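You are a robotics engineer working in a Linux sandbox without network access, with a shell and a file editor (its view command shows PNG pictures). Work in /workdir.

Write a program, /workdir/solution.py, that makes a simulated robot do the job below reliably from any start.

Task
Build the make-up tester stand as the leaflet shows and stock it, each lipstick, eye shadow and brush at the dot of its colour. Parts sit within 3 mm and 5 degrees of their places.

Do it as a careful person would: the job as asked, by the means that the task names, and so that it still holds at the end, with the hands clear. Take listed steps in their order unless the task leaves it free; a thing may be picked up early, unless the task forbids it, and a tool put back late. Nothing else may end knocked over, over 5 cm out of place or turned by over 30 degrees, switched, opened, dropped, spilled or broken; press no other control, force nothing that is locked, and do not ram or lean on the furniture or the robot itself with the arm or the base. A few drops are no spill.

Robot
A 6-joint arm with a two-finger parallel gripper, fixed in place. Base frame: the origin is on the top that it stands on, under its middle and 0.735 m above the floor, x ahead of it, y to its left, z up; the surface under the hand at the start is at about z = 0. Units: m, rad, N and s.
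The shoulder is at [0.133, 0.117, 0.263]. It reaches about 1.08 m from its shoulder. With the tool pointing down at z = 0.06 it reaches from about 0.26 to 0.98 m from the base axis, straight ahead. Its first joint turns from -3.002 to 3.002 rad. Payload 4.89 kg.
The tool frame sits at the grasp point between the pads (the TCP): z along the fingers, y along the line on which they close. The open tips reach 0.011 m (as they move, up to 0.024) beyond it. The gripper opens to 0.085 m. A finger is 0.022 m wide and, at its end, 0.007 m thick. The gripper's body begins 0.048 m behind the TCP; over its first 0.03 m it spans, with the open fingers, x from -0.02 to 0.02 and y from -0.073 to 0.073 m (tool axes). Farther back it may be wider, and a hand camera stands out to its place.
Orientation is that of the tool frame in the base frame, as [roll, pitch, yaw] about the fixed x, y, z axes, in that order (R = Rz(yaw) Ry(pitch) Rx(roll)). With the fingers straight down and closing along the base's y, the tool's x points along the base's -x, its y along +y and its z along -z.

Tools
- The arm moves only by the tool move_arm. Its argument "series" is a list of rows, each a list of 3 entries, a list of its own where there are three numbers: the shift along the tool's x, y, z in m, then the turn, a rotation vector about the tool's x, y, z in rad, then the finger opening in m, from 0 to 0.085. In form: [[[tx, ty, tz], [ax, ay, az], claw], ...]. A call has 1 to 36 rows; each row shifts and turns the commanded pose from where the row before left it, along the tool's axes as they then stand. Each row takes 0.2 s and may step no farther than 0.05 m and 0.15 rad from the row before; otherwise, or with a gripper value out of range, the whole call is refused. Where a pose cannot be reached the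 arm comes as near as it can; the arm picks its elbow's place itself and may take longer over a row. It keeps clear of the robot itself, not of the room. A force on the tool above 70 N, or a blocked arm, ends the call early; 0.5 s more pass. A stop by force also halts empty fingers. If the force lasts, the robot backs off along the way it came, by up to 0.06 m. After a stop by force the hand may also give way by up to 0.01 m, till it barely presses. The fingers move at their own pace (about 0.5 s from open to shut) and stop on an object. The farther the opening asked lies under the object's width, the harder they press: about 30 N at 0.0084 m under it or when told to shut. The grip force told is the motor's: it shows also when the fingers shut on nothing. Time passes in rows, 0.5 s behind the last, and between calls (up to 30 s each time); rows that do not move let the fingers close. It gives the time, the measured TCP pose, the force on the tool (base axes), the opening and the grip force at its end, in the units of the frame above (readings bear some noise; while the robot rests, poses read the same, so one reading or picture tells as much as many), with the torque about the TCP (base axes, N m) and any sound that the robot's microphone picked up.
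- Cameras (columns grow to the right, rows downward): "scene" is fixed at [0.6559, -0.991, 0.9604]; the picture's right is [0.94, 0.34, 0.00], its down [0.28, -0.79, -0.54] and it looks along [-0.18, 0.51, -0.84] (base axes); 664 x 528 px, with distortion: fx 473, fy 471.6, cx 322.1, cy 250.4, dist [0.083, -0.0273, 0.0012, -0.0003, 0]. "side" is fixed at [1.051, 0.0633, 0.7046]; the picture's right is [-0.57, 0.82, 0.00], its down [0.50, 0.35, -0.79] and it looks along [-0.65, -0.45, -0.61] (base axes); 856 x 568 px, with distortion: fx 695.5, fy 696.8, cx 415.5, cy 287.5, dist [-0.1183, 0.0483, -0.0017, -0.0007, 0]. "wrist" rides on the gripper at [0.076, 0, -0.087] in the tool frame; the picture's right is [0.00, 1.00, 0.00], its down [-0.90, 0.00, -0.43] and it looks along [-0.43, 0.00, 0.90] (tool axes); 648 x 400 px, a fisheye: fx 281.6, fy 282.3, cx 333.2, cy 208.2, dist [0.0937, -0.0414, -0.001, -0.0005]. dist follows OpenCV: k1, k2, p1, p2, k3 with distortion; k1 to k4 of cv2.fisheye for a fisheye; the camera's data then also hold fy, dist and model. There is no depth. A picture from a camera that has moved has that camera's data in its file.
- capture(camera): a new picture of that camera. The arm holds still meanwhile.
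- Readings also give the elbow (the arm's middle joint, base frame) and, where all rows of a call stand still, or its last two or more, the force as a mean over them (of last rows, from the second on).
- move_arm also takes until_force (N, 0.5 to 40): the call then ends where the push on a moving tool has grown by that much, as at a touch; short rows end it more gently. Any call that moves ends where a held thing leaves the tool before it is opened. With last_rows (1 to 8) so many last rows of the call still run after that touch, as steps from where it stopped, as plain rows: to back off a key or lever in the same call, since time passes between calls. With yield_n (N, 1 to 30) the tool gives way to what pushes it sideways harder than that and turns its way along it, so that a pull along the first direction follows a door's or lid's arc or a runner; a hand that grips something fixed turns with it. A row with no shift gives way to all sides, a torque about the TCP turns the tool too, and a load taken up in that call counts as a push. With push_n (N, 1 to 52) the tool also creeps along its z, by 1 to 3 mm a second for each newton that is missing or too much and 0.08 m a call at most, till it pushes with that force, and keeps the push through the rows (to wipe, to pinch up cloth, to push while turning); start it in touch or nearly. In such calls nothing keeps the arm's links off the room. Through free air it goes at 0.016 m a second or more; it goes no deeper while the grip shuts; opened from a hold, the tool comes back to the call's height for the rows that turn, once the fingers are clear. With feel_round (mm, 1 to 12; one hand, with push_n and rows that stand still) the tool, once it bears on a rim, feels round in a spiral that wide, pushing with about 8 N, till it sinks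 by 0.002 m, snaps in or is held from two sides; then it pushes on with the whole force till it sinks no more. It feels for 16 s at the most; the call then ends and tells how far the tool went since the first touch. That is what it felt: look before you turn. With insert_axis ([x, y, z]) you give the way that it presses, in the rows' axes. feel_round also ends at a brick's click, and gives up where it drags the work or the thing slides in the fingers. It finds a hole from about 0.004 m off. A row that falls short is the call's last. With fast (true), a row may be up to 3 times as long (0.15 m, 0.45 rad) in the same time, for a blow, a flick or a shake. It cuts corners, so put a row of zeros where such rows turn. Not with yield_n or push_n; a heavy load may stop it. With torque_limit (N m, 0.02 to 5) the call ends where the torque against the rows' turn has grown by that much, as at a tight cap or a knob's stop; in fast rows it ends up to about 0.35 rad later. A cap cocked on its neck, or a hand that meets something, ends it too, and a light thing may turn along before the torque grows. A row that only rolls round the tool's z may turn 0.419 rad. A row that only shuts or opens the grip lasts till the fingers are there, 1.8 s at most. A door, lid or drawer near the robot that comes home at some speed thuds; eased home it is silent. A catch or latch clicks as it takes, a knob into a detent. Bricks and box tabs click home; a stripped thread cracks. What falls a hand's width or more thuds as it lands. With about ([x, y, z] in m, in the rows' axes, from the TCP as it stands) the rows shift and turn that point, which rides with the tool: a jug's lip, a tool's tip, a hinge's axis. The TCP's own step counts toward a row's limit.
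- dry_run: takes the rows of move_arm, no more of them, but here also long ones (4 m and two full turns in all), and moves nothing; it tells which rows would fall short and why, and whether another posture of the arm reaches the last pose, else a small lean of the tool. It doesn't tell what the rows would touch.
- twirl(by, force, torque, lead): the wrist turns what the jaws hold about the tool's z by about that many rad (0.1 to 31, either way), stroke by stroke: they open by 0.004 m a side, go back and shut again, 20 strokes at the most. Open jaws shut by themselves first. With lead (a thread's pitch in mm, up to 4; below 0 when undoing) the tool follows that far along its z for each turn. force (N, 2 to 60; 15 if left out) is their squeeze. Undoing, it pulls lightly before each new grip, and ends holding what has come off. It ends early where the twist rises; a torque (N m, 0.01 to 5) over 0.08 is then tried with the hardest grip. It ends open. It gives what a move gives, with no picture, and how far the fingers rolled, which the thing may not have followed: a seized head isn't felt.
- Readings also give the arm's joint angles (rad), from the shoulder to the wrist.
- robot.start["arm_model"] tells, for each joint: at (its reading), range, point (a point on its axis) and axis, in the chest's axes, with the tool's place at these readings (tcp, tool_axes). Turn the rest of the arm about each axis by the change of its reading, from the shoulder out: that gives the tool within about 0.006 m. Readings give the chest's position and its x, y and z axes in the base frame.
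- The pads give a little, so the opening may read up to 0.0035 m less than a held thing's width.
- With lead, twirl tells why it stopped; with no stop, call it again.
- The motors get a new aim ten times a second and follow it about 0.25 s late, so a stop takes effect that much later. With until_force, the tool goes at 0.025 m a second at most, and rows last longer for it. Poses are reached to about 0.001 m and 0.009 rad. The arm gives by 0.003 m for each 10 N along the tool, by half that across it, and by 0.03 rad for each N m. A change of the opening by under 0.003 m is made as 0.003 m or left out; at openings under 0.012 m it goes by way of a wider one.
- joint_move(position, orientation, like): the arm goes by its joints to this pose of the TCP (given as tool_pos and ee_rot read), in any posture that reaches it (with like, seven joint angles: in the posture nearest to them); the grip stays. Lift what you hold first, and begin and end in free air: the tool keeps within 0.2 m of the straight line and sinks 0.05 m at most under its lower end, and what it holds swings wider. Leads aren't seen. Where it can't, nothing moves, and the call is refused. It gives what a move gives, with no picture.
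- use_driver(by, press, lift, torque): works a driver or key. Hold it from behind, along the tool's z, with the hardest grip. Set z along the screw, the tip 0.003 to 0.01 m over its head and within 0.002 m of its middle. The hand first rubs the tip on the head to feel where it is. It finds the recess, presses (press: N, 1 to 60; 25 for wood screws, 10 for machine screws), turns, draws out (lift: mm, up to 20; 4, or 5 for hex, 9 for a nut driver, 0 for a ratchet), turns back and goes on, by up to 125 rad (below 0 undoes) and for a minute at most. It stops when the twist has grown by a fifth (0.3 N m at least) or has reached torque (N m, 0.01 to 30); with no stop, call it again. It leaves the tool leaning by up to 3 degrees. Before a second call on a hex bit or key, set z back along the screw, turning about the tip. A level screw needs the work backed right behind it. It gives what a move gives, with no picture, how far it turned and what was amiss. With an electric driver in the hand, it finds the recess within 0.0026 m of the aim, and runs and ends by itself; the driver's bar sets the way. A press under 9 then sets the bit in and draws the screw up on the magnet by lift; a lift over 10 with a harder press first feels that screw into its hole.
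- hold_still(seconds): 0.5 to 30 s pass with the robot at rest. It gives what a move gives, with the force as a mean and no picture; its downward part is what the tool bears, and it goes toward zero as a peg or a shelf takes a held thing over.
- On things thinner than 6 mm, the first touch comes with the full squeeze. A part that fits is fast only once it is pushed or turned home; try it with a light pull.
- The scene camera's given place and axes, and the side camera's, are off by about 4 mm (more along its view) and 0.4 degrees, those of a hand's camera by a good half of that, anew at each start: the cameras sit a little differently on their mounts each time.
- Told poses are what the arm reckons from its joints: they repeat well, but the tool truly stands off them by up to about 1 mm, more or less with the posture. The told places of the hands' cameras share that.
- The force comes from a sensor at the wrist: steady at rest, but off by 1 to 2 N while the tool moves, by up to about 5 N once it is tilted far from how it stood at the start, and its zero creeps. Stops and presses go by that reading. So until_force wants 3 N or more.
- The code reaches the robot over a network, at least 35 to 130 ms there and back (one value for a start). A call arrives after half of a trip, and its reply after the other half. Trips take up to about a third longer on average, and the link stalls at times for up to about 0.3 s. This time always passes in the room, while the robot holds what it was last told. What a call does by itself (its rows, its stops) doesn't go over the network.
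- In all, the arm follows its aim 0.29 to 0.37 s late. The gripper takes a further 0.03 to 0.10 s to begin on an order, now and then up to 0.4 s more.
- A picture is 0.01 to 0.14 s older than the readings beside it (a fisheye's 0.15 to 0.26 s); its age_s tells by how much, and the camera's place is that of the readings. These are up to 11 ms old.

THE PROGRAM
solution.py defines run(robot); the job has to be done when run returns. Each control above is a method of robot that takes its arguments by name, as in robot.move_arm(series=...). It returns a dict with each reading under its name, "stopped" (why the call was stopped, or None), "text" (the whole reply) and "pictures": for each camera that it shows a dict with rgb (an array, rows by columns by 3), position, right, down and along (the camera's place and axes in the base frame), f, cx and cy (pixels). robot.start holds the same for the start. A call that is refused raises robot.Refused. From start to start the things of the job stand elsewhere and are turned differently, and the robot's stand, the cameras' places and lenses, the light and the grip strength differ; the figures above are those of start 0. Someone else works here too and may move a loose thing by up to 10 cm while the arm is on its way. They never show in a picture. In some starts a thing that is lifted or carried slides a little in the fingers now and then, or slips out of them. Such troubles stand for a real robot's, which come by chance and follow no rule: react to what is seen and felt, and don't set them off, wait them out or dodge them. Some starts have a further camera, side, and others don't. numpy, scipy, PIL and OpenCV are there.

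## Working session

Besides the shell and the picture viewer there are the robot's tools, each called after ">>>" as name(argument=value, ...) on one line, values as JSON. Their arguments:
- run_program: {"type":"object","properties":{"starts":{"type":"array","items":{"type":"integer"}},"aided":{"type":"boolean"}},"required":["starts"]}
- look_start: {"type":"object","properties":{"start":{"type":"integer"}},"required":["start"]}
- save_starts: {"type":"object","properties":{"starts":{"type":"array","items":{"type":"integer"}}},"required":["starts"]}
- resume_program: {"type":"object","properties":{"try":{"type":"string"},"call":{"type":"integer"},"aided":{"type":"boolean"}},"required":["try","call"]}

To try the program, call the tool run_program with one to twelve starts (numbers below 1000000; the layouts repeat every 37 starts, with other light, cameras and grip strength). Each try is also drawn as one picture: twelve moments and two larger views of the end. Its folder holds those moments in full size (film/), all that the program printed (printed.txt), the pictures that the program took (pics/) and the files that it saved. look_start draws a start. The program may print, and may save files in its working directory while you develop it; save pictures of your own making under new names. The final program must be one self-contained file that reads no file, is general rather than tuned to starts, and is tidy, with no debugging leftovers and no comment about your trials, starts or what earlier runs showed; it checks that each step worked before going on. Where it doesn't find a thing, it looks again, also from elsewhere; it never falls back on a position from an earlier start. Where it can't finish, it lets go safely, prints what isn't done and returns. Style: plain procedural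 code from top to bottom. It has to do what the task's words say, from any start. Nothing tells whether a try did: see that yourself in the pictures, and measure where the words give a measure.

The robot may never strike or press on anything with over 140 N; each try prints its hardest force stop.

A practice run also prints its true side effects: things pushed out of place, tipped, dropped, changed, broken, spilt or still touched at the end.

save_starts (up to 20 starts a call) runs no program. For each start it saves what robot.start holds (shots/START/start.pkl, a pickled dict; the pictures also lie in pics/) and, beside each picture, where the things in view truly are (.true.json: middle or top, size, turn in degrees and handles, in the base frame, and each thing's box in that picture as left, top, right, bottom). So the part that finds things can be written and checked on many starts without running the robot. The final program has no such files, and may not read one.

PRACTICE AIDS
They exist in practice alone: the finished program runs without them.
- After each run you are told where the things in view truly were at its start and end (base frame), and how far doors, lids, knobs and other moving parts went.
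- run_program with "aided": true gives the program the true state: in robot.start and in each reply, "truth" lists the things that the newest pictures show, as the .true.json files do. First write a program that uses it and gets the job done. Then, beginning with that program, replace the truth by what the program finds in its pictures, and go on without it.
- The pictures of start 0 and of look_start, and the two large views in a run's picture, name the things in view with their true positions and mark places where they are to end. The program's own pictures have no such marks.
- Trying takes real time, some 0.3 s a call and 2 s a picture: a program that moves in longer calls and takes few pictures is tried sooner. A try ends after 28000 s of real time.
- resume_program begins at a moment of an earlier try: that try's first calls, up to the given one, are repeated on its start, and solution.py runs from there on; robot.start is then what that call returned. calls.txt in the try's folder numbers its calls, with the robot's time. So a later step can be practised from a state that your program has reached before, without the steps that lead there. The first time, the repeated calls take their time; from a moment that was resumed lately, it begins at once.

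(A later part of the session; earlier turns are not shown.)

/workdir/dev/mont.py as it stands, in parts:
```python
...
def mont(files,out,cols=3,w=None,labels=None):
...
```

>>> run_program(starts=[0])

```text
start 0: the program ran to its end; ended at 105 s after 98 calls; force stops 0; side effects: none; picture: runs/004_start0/film.png
truly, at the start (base frame, m): tester stand base middle [0.409, -0.456, 0.012], turned 91.0 degrees; lipstick riser middle [0.499, -0.805, 0.018], turned -94.0 degrees; beige lipstick middle [0.312, -0.178, 0.04], turned -92.0 degrees; pink lipstick middle [0.228, -0.14, 0.036], turned -15.0 degrees; orange lipstick middle [0.34, -0.07, 0.04], turned 90.0 degrees; red lipstick middle [0.285, -0.21, 0.04], turned 90.0 degrees; purple lipstick middle [0.332, -0.241, 0.04], turned 142.0 degrees; brown lipstick middle [0.229, -0.057, 0.036], turned 133.0 degrees; blue eye shadow middle [0.486, -0.104, 0.013], turned -42.0 degrees; teal eye shadow middle [0.429, -0.26, 0.013], turned -175.0 degrees; green eye shadow middle [0.412, -0.065, 0.013], turned 143.0 degrees; yellow eye shadow middle [0.463, -0.18, 0.013], turned 90.0 degrees; grey eye shadow middle [0.405, -0.14, 0.013], turned 90.0 degrees; bronzer brush middle [0.356, -0.747, 0.071], turned 88.0 degrees; blush brush middle [0.358, -0.697, 0.067], turned 88.0 degrees; eye brush middle [0.354, -0.797, 0.062], turned 88.0 degrees
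truly, at the end (base frame, m): tester stand base middle [0.461, -0.436, 0.012], turned 88.0 degrees; lipstick riser middle [0.499, -0.805, 0.018], turned -94.0 degrees; beige lipstick middle [0.312, -0.178, 0.04], turned -92.0 degrees; pink lipstick middle [0.228, -0.14, 0.036], turned -15.0 degrees; orange lipstick middle [0.34, -0.07, 0.04], turned 90.0 degrees; red lipstick middle [0.285, -0.21, 0.04], turned 90.0 degrees; purple lipstick middle [0.332, -0.241, 0.04], turned 142.0 degrees; brown lipstick middle [0.229, -0.057, 0.036], turned 133.0 degrees; blue eye shadow middle [0.486, -0.104, 0.013], turned -42.0 degrees; teal eye shadow middle [0.429, -0.26, 0.013], turned -175.0 degrees; green eye shadow middle [0.412, -0.065, 0.013], turned 143.0 degrees; yellow eye shadow middle [0.463, -0.18, 0.013], turned 90.0 degrees; grey eye shadow middle [0.405, -0.14, 0.013], turned 90.0 degrees; bronzer brush middle [0.356, -0.747, 0.071], turned 88.0 degrees; blush brush middle [0.358, -0.697, 0.067], turned 88.0 degrees; eye brush middle [0.354, -0.797, 0.062], turned 88.0 degrees
998, 0.3] [-3.133, 0.004, -3.142] [-0.6, -0.1, -0.1] 25.3
rx3 [0.4675, -0.2998, 0.3] [-3.133, 0.004, -3.142] [-0.7, 0.0, -0.1] 26.3
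go [ 0.47 -0.3   0.3 ] err [-0.5 -0.1 -0.3] [0.0036 0.007  0.0004] None [] 27.3
go [ 0.47 -0.3   0.3 ] err [ 0.5 -0.1  0.7] [ 0.0016 -0.004   0.0004] None [] 28.2
go [ 0.47 -0.3   0.3 ] err [ 0.4  0.  -0.2] [ 0.0016 -0.004   0.0004] None [] 29.4
go [ 0.47 -0.3   0.3 ] err [-0.4 -0.3 -0.3] [-0.0036  0.005   0.0006] None [] 30.3
go [ 0.41  -0.456  0.14 ] err [ 0.2 -0.3  0.4] [-0.0036  0.002   0.0006] None [] 32.3
go [ 0.41  -0.456  0.14 ] err [ 0.3 -0.1  0.2] [-0.0004 -0.002  -0.0022] None [] 36.8
go [ 0.41 -0.53  0.1 ] err [-0.1  0.3  0.2] [-0.0004  0.     -0.0022] None [] 39.1
go [ 0.41 -0.41  0.1 ] err [0.5 0.6 0.3] [ 0.0004 -0.005  -0.0022] None [] 41.7
go [ 0.38  -0.456  0.12 ] err [-0.1  0.1 -0.6] [0.0036 0.003  0.001 ] None [] 46.1
go [ 0.33 -0.38  0.06] err [-0.1 -0.2  0.3] [ 0.0004 -0.002   0.002 ] None [] 48.6
go [ 0.33 -0.54  0.06] err [-0.4 -0.1  0. ] [ 0.0036 -0.003   0.002 ] None [] 51.4
go [ 0.4  -0.4   0.06] err [ 0.1  0.6 -0.2] [-0.0004  0.004   0.004 ] None [] 54.2
go [ 0.3  -0.45  0.25] err [-0.1  0.8  0.6] [-0.0036  0.     -0.007 ] None [] 57.3
go [ 0.0636 -0.61    0.351 ] err [ 0.32 -0.1   0.29] [ 0.0056  0.008  -0.    ] None [] 59.5
go [ 0.0636 -0.43    0.351 ] err [-0.28 -0.5  -0.21] [-0.0061 -0.003   0.0017] None [] 62.4
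go [ 0.1086 -0.61    0.2731] err [ 0.32  0.6  -0.67] [ 0.0028  0.004  -0.007 ] None [] 65.4
go [ 0.1086 -0.43    0.2731] err [ 0.62 -0.1   0.03] [ 0.0017 -0.001   0.0052] None [] 68.3
go [ 0.1486 -0.6     0.2038] err [-0.08  0.4  -0.59] [ 0.0049 -0.     -0.0041] None [] 71.3
go [ 0.36 -0.55  0.25] err [0.3 0.6 0.5] [-0.0016 -0.009  -0.005 ] None [] 74.7
go [ 0.45 -0.8   0.13] err [-0.5 -0.2  0.6] [0.0036 0.008  0.002 ] None [] 76.8
go [ 0.46 -0.78  0.09] err [-4.3 -7.2 15.7] [-0.0042  0.246   0.0034] None [] 79.6
go [ 0.45 -0.8   0.2 ] err [ 0.1 -0.4  0.2] [ 0.0036 -0.007  -0.005 ] None [] 82.2
go [ 0.29 -0.87  0.17] err [ 0.5  1.  -0.7] [-0.0036  0.003   0.004 ] None [] 85.9
go [ 0.33 -0.8   0.19] err [-0.9 -0.8  0. ] [-0.0056  0.002   0.0018] None [] 91.2
go [ 0.33 -0.89  0.17] err [-0.5 17.7  2.8] [ 0.0016 -0.004   0.0018] None [] 93.8
go [ 0.34 -0.8   0.19] err [-0.1  0.1 -0.5] [ 0.0026 -0.002  -0.0036] None [] 98.1
go [ 0.26 -0.8   0.17] err [-0.3  0.   1. ] [-0.002   0.002  -0.0033] None [] 100.8
go [ 0.4  -0.87  0.17] err [-17.8  10.5  -1.2] [ 0.0016 -0.049  -0.0016] None [] 103.7
```

```bash
cd /workdir; head -28 runs/004_start0/printed.txt; ls runs/004_start0/pics/*wrist.png | wc -l; cat > dev/cam.py <<'E'
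import numpy as np, cv2, pickle
def project(c,P):
    P=np.asarray(P,float); d=P-c['position']
    x,y,z=d@c['right'],d@c['down'],d@c['along']
    k=c['dist']
    if c['model']=='fisheye':
        r=np.hypot(x,y); t=np.arctan2(r,z); t2=t*t
        s=t*(1+t2*(k[0]+t2*(k[1]+t2*(k[2]+t2*k[3]))))/np.maximum(r,1e-12)
        u,v=x*s,y*s
        u=np.where(t>1.3,1e3,u)
    else:
        x,y=x/z,y/z; r2=x*x+y*y; s=1+r2*(k[0]+r2*(k[1]+r2*k[4]))
        u=x*s+2*k[2]*x*y+k[3]*(r2+2*x*x); v=y*s+k[2]*(r2+2*y*y)+2*k[3]*x*y
    return np.stack([c['f']*u+c['cx'],c['fy']*v+c['cy']],-1)
def ray(c,uv):
    uv=np.asarray(uv,float); sh=uv.shape[:-1]
    K=np.array([[c['f'],0,c['cx']],[0,c['fy'],c['cy']],[0,0,1]])
    if c['model']=='fisheye': x=cv2.fisheye.undistortPoints(uv.reshape(-1,1,2),K,np.array(c['dist']))
    else: x=cv2.undistortPoints(uv.reshape(-1,1,2),K,np.array(c['dist']))
    x=x.reshape(sh+(2,))
    v=x[...,:1]*c['right']+x[...,1:]*c['down']+c['along']
    return v/np.linalg.norm(v,axis=-1,keepdims=True)
def onz(c,uv,z):
    v=ray(c,uv); return c['position']+v*((z-c['position'][2])/v[...,2:])
def tri(obs):
    A=np.zeros((3,3));B=np.zeros(3)
    for c,uv in obs:
        v=ray(c,uv);M=np.eye(3)-np.outer(v,v);A+=M;B+=M@c['position']
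    return np.linalg.solve(A,B)
def plane(c,o,a,b,w,h,res):
    """picture of the plane through o; columns along a, rows along b"""
    i,j=np.meshgrid((np.arange(int(w/res))-int(w/res)/2+.5)*res,(np.arange(int(h/res))-int(h/res)/2+.5)*res)
    P=np.asarray(o)+i[...,None]*np.asarray(a)+j[...,None]*np.asarray(b)
    uv=project(c,P).astype(np.float32)
    return cv2.remap(np.ascontiguousarray(c['rgb'][...,::-1]),uv[...,0],uv[...,1],cv2.INTER_CUBIC)
def load(run):
    return [r['pictures']['wrist'] for r in pickle.load(open(f'/workdir/runs/{run}/pics.pkl','rb'))]
E
python3 - <<'E'
import sys; sys.path.insert(0,'/workdir/dev')
from cam import *; from mont import mont
C=load('004_start0')
u=np.array([-0.5,0,0.866])
ims=[]
for k,(a,y) in enumerate([(0.23,-0.60),(0.23,-0.42),(0.15,-0.60),(0.15,-0.42),(0.06,-0.60)]):
    ims.append(plane(C[8+k],np.array([0.19,y,0])+u*a,[-0.05,1,0],-u,0.2,0.13,0.00025))
C3=load('003_start0')
ims.append(plane(C3[6],np.array([0.19,-0.42,0])+u*0.06,[-0.05,1,0],-u,0.2,0.13,0.00025))
mont(ims,'/workdir/v/a.png',2)
E
```

```text
go [ 0.47 -0.3   0.3 ] err [-0.1 -0.7  0.4] [-0.0036  0.     -0.0004] None [] 1.8
moved [0.4699, -0.3007, 0.3004] [3.138, 0.0, 3.142] [-0.2, 0.0, -0.1] 1.8
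hold [0.4699, -0.3003, 0.3005] [-3.142, 0.0, 3.141] [-0.3, 0.3, 0.1] 2.9
hold [0.4699, -0.3003, 0.3004] [-3.142, 0.0, 3.141] [0.2, 0.2, 0.0] 4.0
zero [0.4699, -0.3003, 0.3004] [-3.142, 0.0, 3.141] [0.2, 0.0, -0.2] 4.9
zero [0.4699, -0.3003, 0.3004] [-3.142, 0.0, 3.141] [-0.1, 0.1, 0.0] 5.9
zero [0.47, -0.3003, 0.3004] [-3.142, 0.0, 3.141] [-0.1, 0.3, -0.1] 6.9
x.3 [0.4699, -0.3003, 0.3004] [-3.142, 0.0, 3.141] [-0.1, 0.4, 0.2] 7.8
x.3 [0.4699, -0.3003, 0.3004] [-3.142, 0.0, 3.141] [0.2, 0.3, 0.2] 8.8
x.3 [0.469, -0.3005, 0.3004] [-3.142, 0.0, 3.141] [0.0, 0.3, 0.3] 9.8
x.3 [0.469, -0.3005, 0.3004] [-3.142, 0.0, 3.141] [-0.3, 0.1, 0.3] 10.7
x.3 [0.469, -0.3005, 0.3004] [-3.142, 0.0, 3.141] [-0.2, 0.0, 0.2] 11.7
x.3 [0.4679, -0.3, 0.3005] [-3.142, 0.0, 3.141] [0.1, -0.2, 0.1] 12.7
x.3 [0.4679, -0.3, 0.3004] [-3.142, 0.0, 3.141] [0.0, 0.0, 0.0] 13.6
x.3 [0.4676, -0.3001, 0.3004] [-3.142, 0.0, 3.141] [-0.1, 0.0, -0.1] 14.7
x10 [0.4575, -0.3007, 0.3003] [-3.142, 0.002, 3.141] [0.6, -0.3, -0.6] 15.7
x10 [0.4473, -0.2998, 0.3001] [-3.142, 0.002, 3.141] [0.1, -0.3, 0.0] 16.7
x10 [0.4375, -0.3, 0.2998] [-3.142, 0.002, 3.141] [0.3, 0.0, 0.3] 17.6
x10 [0.4278, -0.2999, 0.3] [-3.142, 0.002, 3.141] [0.1, -0.2, -0.1] 18.6
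x-10 [0.4372, -0.3, 0.3] [-3.142, 0.0, 3.141] [-0.6, -0.1, -0.3] 19.6
x-10 [0.4475, -0.3, 0.2999] [-3.142, 0.0, 3.141] [-0.3, 0.2, 0.1] 20.5
x-10 [0.4576, -0.2999, 0.2997] [-3.142, 0.0, 3.141] [-0.5, 0.3, -0.2] 21.5
x-10 [0.4676, -0.2999, 0.3] [-3.142, 0.0, 3.141] [-0.8, 0.2, 0.0] 22.4
rx3 [0.4675, -0.2999, 0.3] [-3.142, 0.0, 3.141] [-0.8, -0.1, 0.0] 23.4
rx3 [0.4674, -0.2998, 0.3] [-3.133, 0.004, -3.142] [-0.6, -0.2, 0.1] 24.4
rx3 [0.4675, -0.2998, 0.3] [-3.133, 0.004, -3.142] [-0.6, -0.1, -0.1] 25.3
rx3 [0.4675, -0.2998, 0.3] [-3.133, 0.004, -3.142] [-0.7, 0.0, -0.1] 26.3
go [ 0.47 -0.3   0.3 ] err [-0.5 -0.1 -0.3] [0.0036 0.007  0.0004] None [] 27.3
23
```

View /workdir/v/a.png

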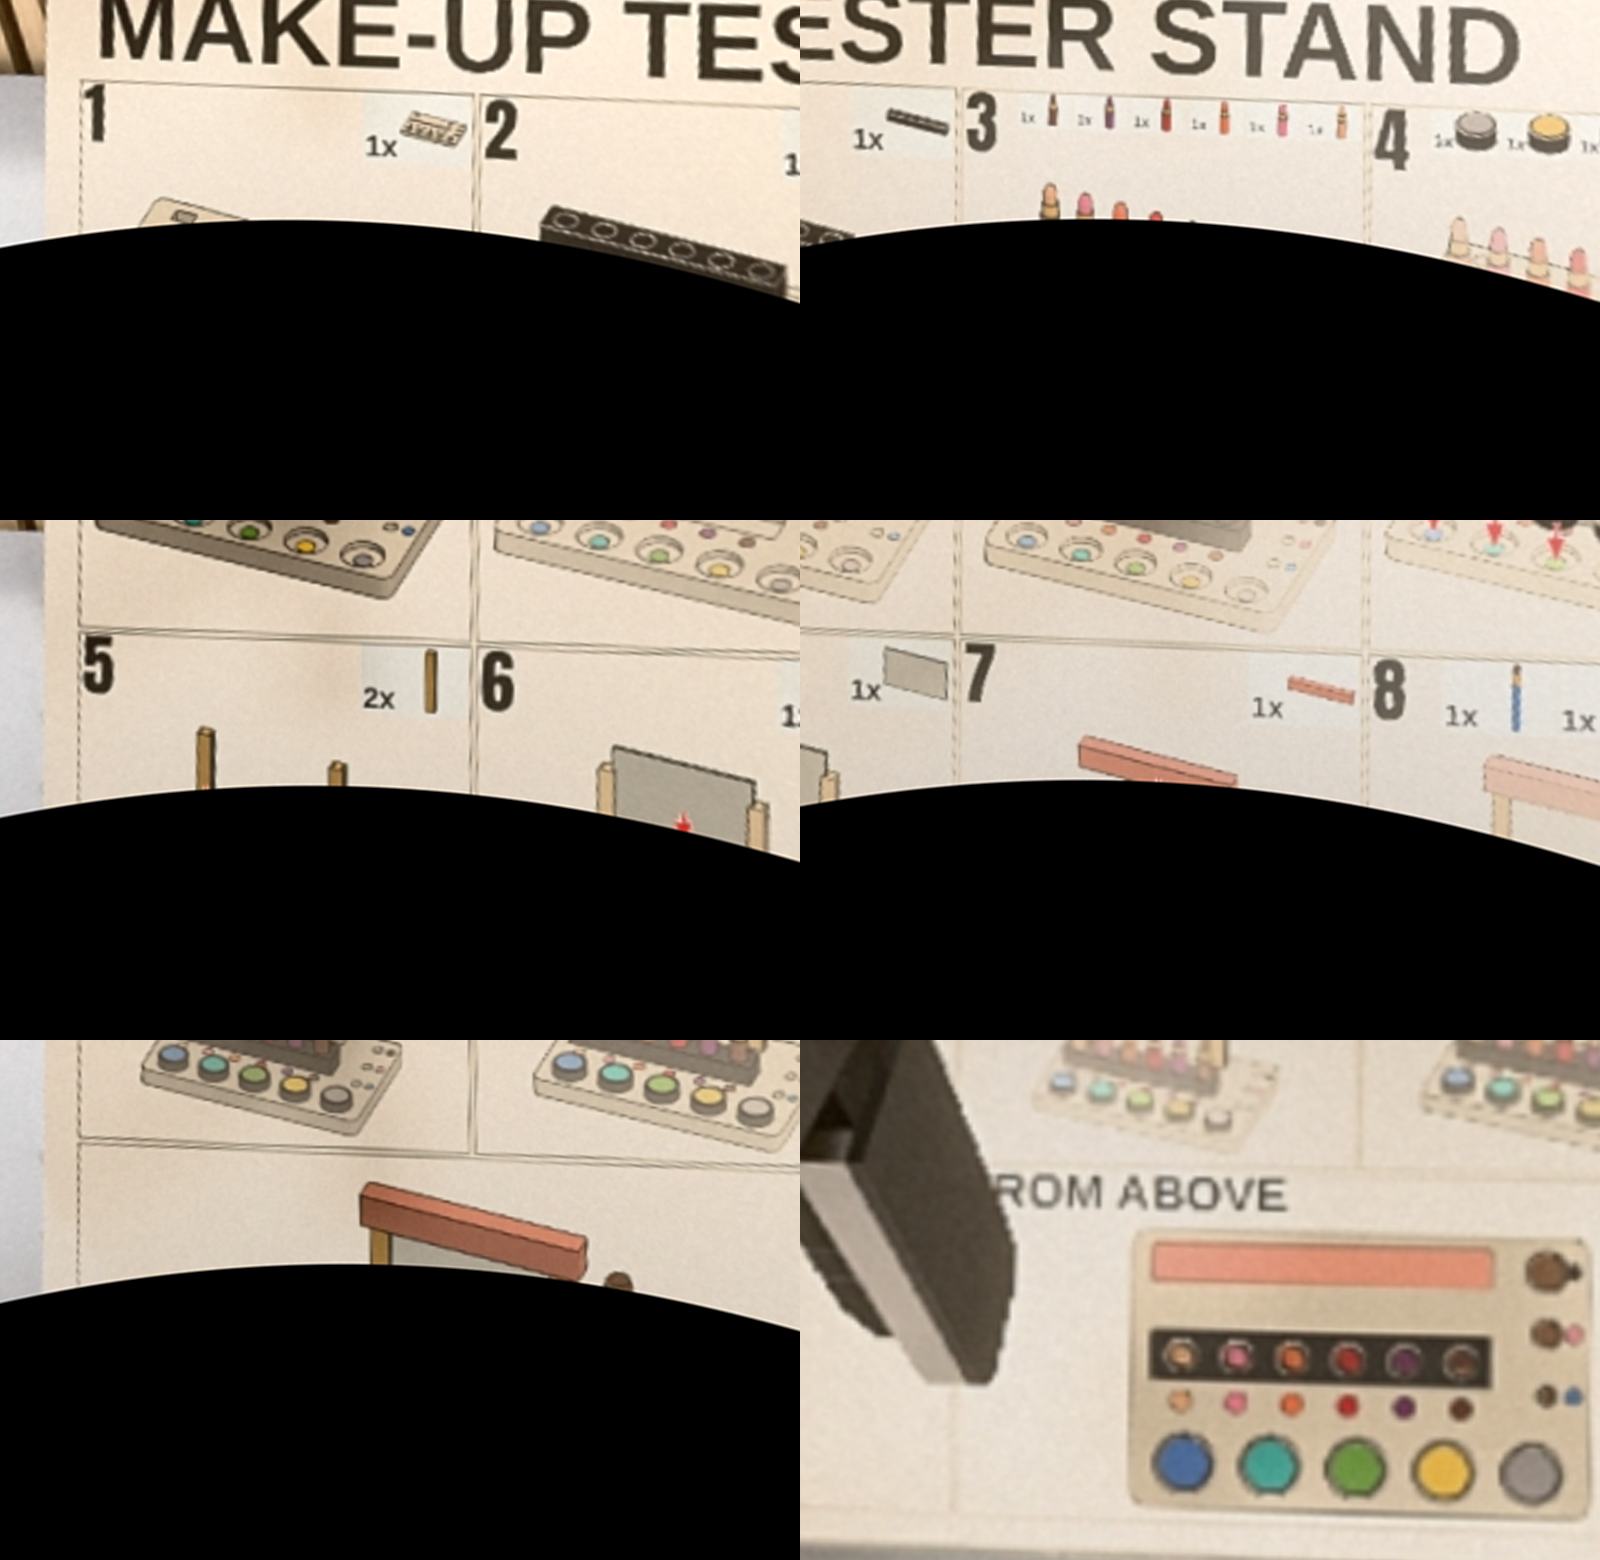

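```bash
cd /workdir; python3 - <<'E'
import sys; sys.path.insert(0,'/workdir/dev')
from cam import *; from mont import mont
C=load('004_start0')
K=[14,16,17,19,20,21]
mont([C[k]['rgb'][...,::-1] for k in K],'/workdir/v/a.png',2,972,K)
E
```

```text
(no output)
```

View /workdir/v/a.png

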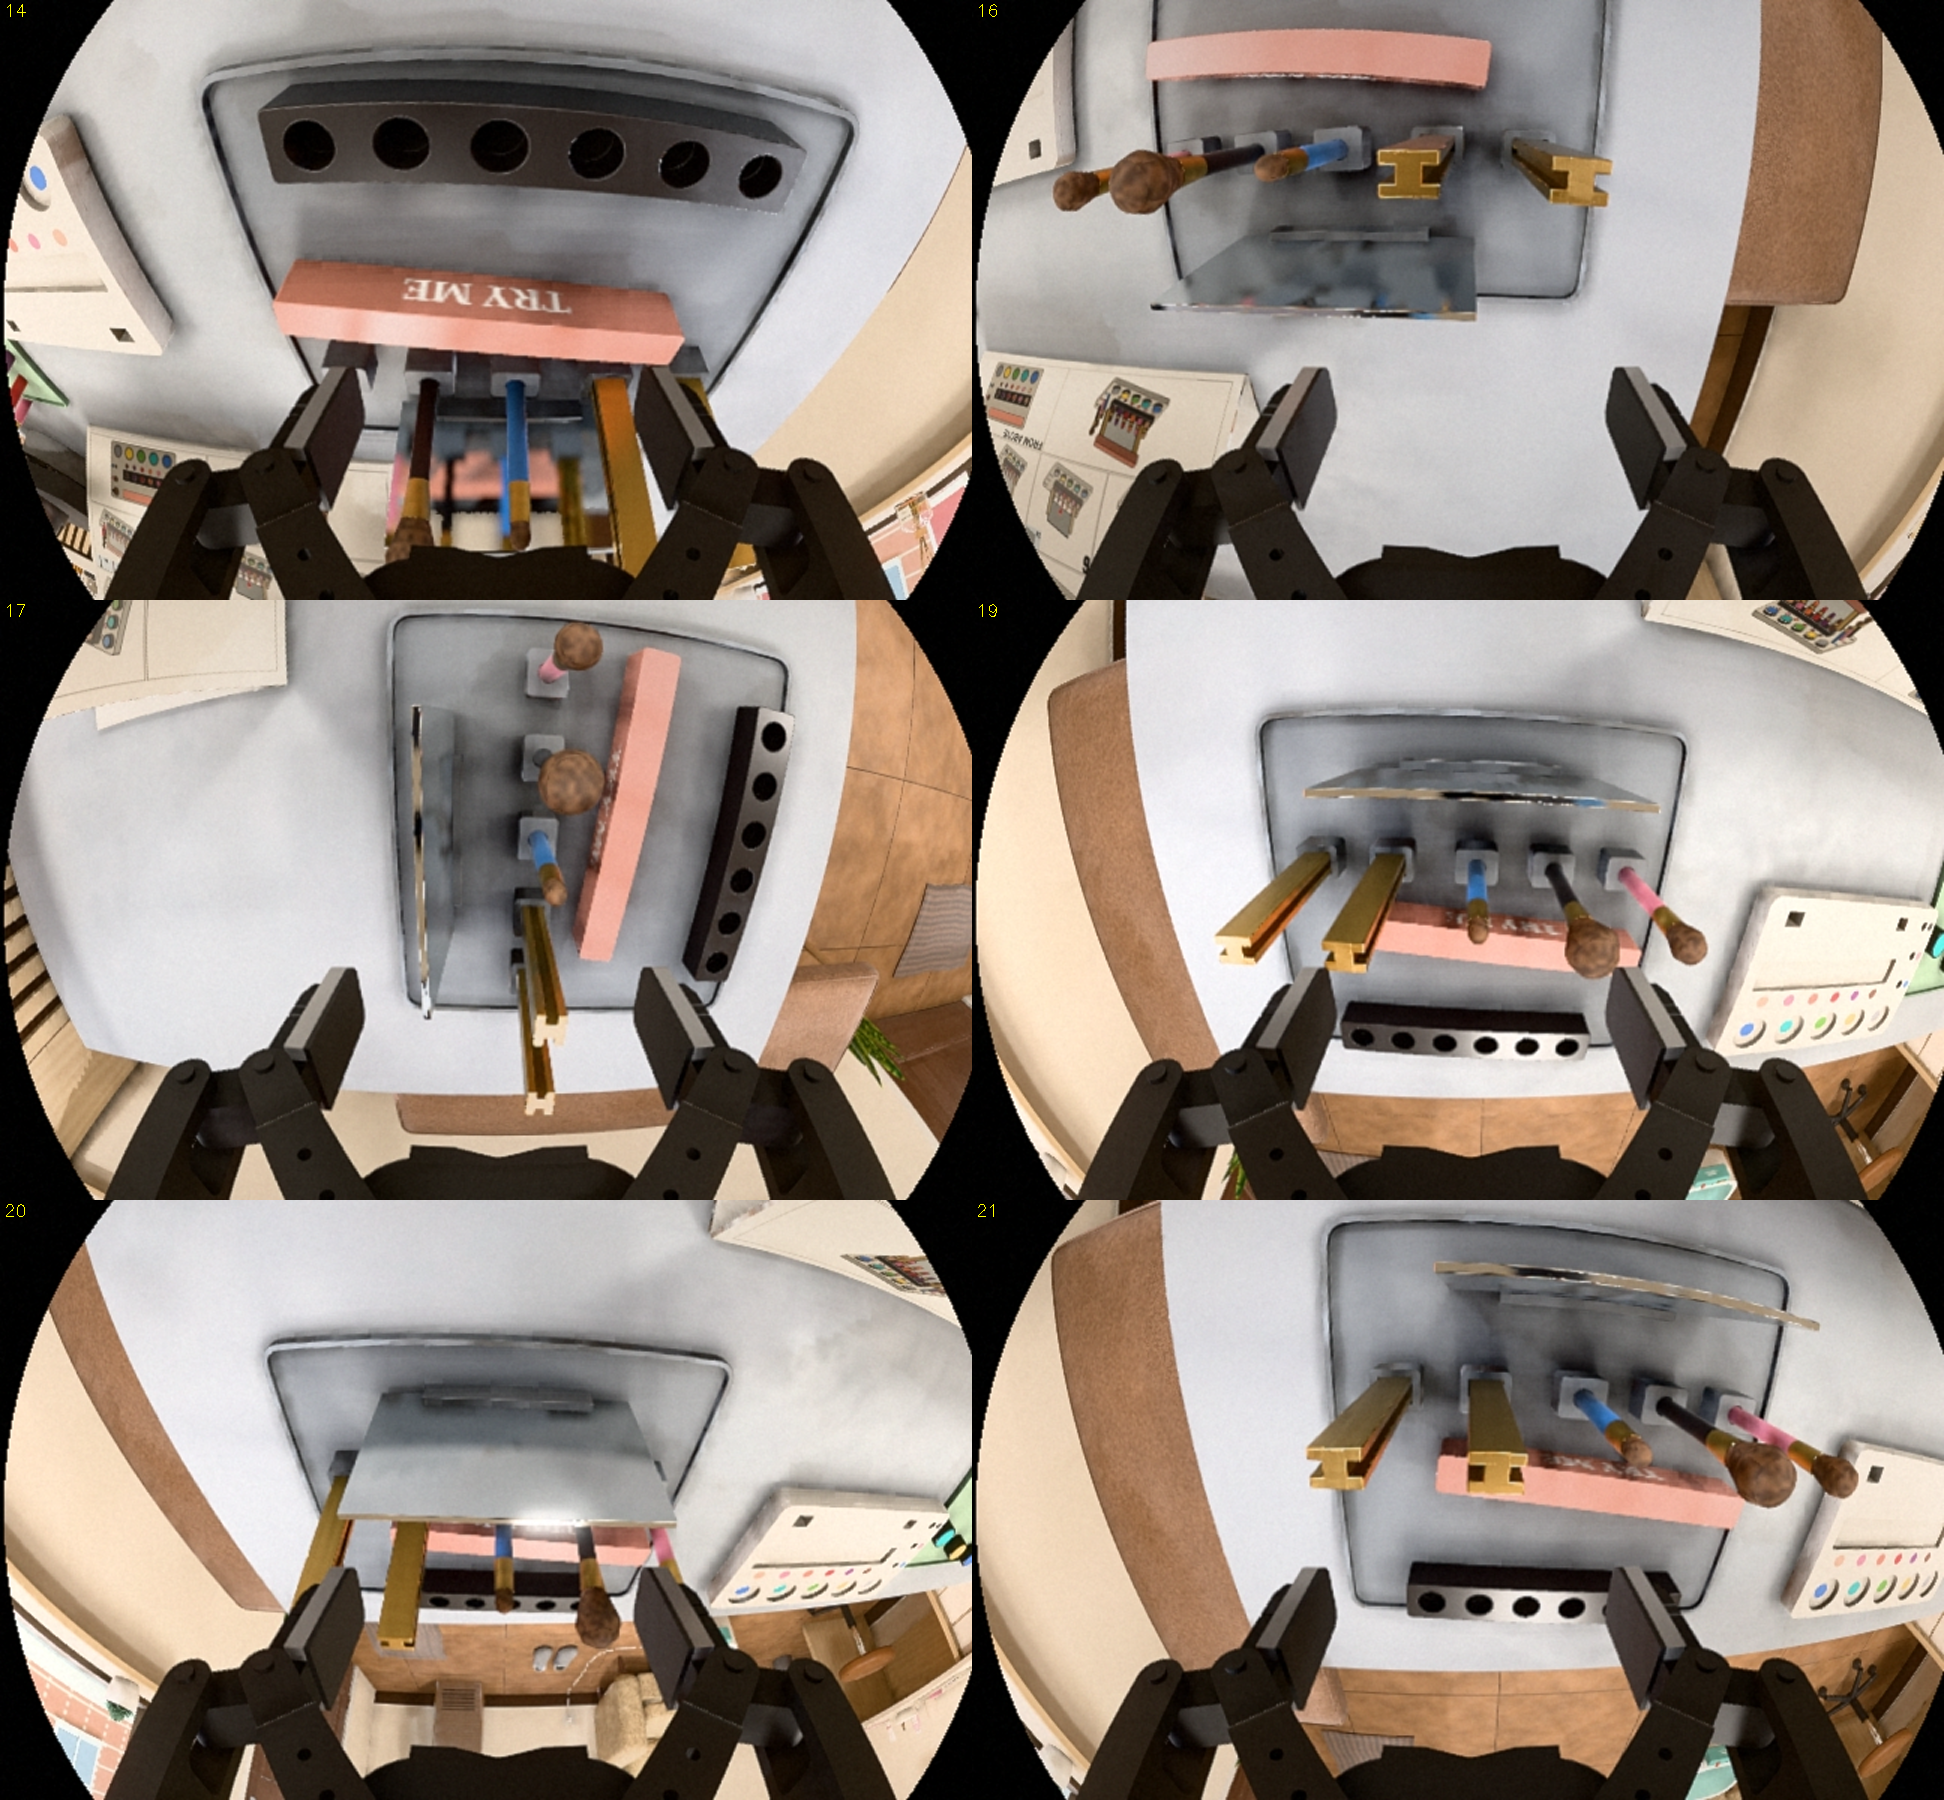

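```bash
cd /workdir; python3 - <<'E'
import sys; sys.path.insert(0,'/workdir/dev')
from cam import *; from mont import mont
C=load('004_start0')
ims=[]
for k in [0,1,4,7]:
    yaw=np.radians(88); a=np.array([np.cos(yaw),np.sin(yaw),0]); b=np.array([-np.sin(yaw),np.cos(yaw),0])
    im=plane(C[k],[0.461,-0.436,0.023],a,-b,0.3,0.2,0.0003125)
    ims.append(im)
mont(ims,'/workdir/v/a.png',2)
E
```

```text
(no output)
```

View /workdir/v/a.png

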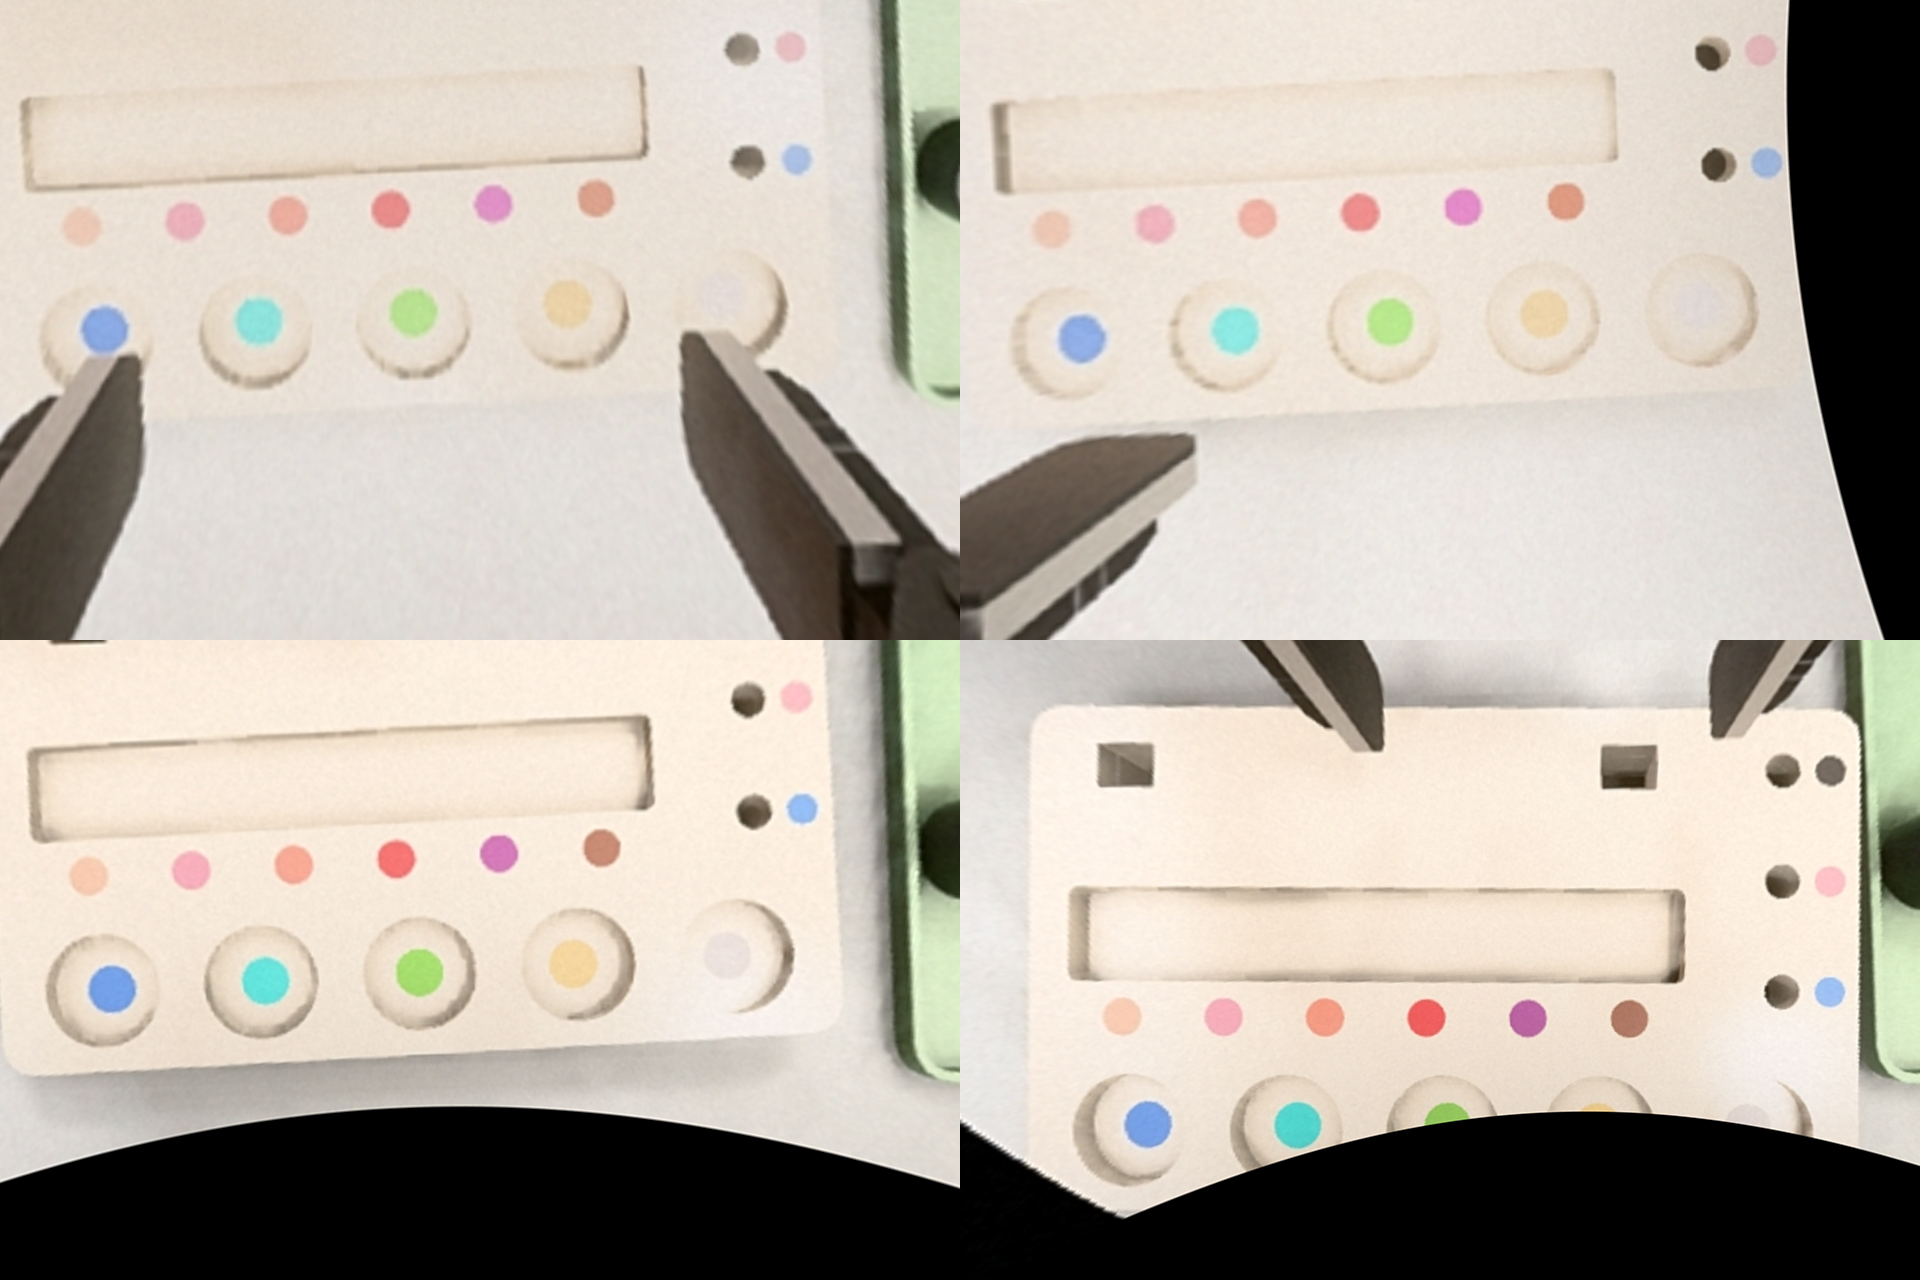

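```bash
cd /workdir; cat > dev/ba.py <<'E'
import sys; sys.path.insert(0,'/workdir/dev')
from cam import *; from mont import mont
from scipy.optimize import least_squares
from scipy.spatial.transform import Rotation as Rot
C=load('004_start0'); C3=load('003_start0')
views=[(C[k],0) for k in range(5)]+[(C3[k],0) for k in (1,2,8)]+[(C[7],1)]
def Rz(a): return Rot.from_euler('z',a).as_matrix()
def fixcam(c,x):
    c=dict(c); A=np.array([c['right'],c['down'],c['along']]).T
    c['position']=c['position']+A@x[:3]; A=A@Rot.from_rotvec(x[3:6]).as_matrix()
    c['right'],c['down'],c['along']=A.T; return c
P=np.array([[-0.105+0.033*i,-0.0195,0.016] for i in range(6)]+[[-0.103+0.051*i,-0.055,0.008] for i in range(4)]+[[0.126,y,0.016] for y in (-0.011,0.025,0.061)])
rad=[0.006]*6+[0.008]*4+[0.005]*3
poses=np.array([[0.409,-0.456,np.radians(91)],[0.461,-0.436,np.radians(88)]])
def world(P,p): return P@Rz(p[2]).T+[p[0],p[1],0]
def dot(c,W,r):
    res=0.0002
    for it in range(3):
        im=plane(c,W,[1,0,0],[0,1,0],r*3.2,r*3.2,res).astype(np.float32)
        n=im.shape[0]; j,i=np.mgrid[:n,:n]; d=np.hypot(i-n/2+.5,j-n/2+.5)*res
        bg=np.median(im[(d>1.3*r)&(d<1.55*r)],0); fg=np.median(im[d<0.5*r],0)
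        if np.linalg.norm(fg-bg)<20 or bg.min()<120: return None
        w=np.clip((((im-bg)@(fg-bg))/((fg-bg)@(fg-bg))-0.2)/0.6,0,1)*(d<1.45*r)
        W=W+np.array([(w*(i-n/2+.5)).sum(),(w*(j-n/2+.5)).sum(),0])/w.sum()*res
    rr=np.sqrt(w.sum()/np.pi)*res
    if abs(rr/r-1)>0.12: return None
    return project(c,W),rr
x=np.zeros(6)
for it in range(3):
    obs=[]
    for v,(c,g) in enumerate(views):
        cc=fixcam(c,x)
        for k,W in enumerate(world(P,poses[g])):
            o=dot(cc,W,rad[k])
            if o is not None: obs.append((v,k,o[0],o[1]))
    def f(z):
        PP=z[9:].reshape(-1,3); pp=[poses[0],z[6:9]]
        return np.concatenate([project(fixcam(views[v][0],z[:6]),world(PP[k],pp[views[v][1]]))-uv for v,k,uv,_ in obs]+[z[:3]/0.02,z[3:6]/0.04])
    r=least_squares(f,np.r_[x,poses[1],P.ravel()],loss='soft_l1',f_scale=0.3)
    x=r.x[:6];poses[1]=r.x[6:9];P=r.x[9:].reshape(-1,3)
    print(len(obs),np.sqrt(np.mean(r.fun**2)),np.round(x[:3]*1000,2),np.round(np.degrees(x[3:]),3),poses[1],np.degrees(poses[1][2]))
for k in range(len(P)): print(np.round(P[k]*1000,2),np.round(1000*np.mean([o[3] for o in obs if o[1]==k]),2),sum(o[1]==k for o in obs))
for v in range(len(views)): 
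    e=np.array([r.fun[2*i:2*i+2] for i,o in enumerate(obs) if o[0]==v]); print(v,len(e),np.round(e.mean(0),2),np.round(e.std(0),2))
pickle.dump((x,poses,P),open('/workdir/dev/ba0.pkl','wb'))
E
python3 dev/ba.py
```

```text
110 0.3039826518589616 [ 0.53 -4.95 10.86] [0.007 0.086 0.171] [ 0.46027199 -0.43628045  1.5294651 ] 87.63189520621063
110 0.3471968883337221 [ 0.53 -4.9  10.79] [0.009 0.087 0.17 ] [ 0.46027084 -0.43627054  1.52949938] 87.63385931869055
110 0.3464403485676838 [ 0.53 -4.9  10.78] [0.009 0.087 0.17 ] [ 0.46027071 -0.43627079  1.52949976] 87.63388096357421
[-105.31  -18.91    6.14] 6.16 9
[-72.31 -18.9    6.13] 6.18 9
[-39.29 -18.91   6.11] 6.17 9
[ -6.3  -18.94   6.1 ] 6.05 9
[ 26.7  -18.98   6.08] 5.97 9
[ 59.68 -18.96   6.19] 5.93 8
[-102.72  -55.92    0.41] 7.85 9
[-51.89 -56.04  -0.17] 7.83 9
[ -0.83 -55.97  -0.07] 7.72 8
[ 50.16 -55.95   0.08] 7.97 7
[124.59 -10.01   6.26] 4.78 8
[124.63  25.94   6.11] 4.98 8
[124.55  61.87   6.18] 4.75 8
0 13 [-0.13 -0.05] [0.25 0.4 ]
1 13 [0.07 0.12] [0.06 0.12]
2 8 [-0.09 -0.04] [0.06 0.08]
3 13 [-0.   -0.01] [0.07 0.11]
4 13 [-0.14 -0.39] [0.08 0.07]
5 13 [ 0.1  -0.21] [0.11 0.1 ]
6 13 [-0.07  0.02] [0.06 0.12]
7 13 [0.38 0.8 ] [0.27 0.1 ]
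8 11 [-0.03  0.22] [0.13 0.81]
```

```bash
cd /workdir; cat >> dev/cam.py <<'E'
from scipy.spatial.transform import Rotation as Rot
def Rz(a): return Rot.from_euler('z',a).as_matrix()
def fixcam(c,x):
    c=dict(c); A=np.array([c['right'],c['down'],c['along']]).T
    c['position']=c['position']+A@x[:3]; A=A@Rot.from_rotvec(x[3:6]).as_matrix()
    c['right'],c['down'],c['along']=A.T; return c
def grid(im,x0,y0,res,step=0.005,flipy=True):
    im=im.copy(); h,w=im.shape[:2]
    for x in np.arange(np.ceil((x0-w/2*res)/step),(x0+w/2*res)/step)*step:
        i=int(round((x-x0)/res+w/2-.5)); im[:12,i:i+1]=(0,0,255); im[::8,i:i+1]=(0,0,255); cv2.putText(im,'%d'%round(x*1000),(i-10,24),0,0.36,(255,0,0),1)
    s=-1 if flipy else 1
    for y in np.arange(np.ceil((y0-h/2*res)/step),(y0+h/2*res)/step)*step:
        j=int(round(s*(y-y0)/res+h/2-.5)); im[j:j+1,:12]=(0,0,255); im[j:j+1,::8]=(0,0,255); cv2.putText(im,'%d'%round(y*1000),(14,j+4),0,0.36,(255,0,0),1)
    return im
E
python3 - <<'E'
import sys; sys.path.insert(0,'/workdir/dev')
from cam import *; from mont import mont
C=load('004_start0')
x,poses,P=pickle.load(open('/workdir/dev/ba0.pkl','rb'))
ims=[]
for k,g,(u,v) in [(7,1,(-0.104,0.062)),(7,1,(0.06,0.062)),(7,1,(0.115,0.062)),(7,1,(-0.11,0.005)),(7,1,(0.065,0.005)),(4,0,(0.0,-0.056))]:
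    R=Rz(poses[g][2]); o=R@[u-0.0008,v,0.0061]+[poses[g][0],poses[g][1],0]
    ims.append(grid(plane(fixcam(C[k],x),o,R[:,0],-R[:,1],0.05,0.05,0.0001),u,v,0.0001))
mont(ims,'/workdir/v/a.png',3)
E
```

```text
(no output)
```

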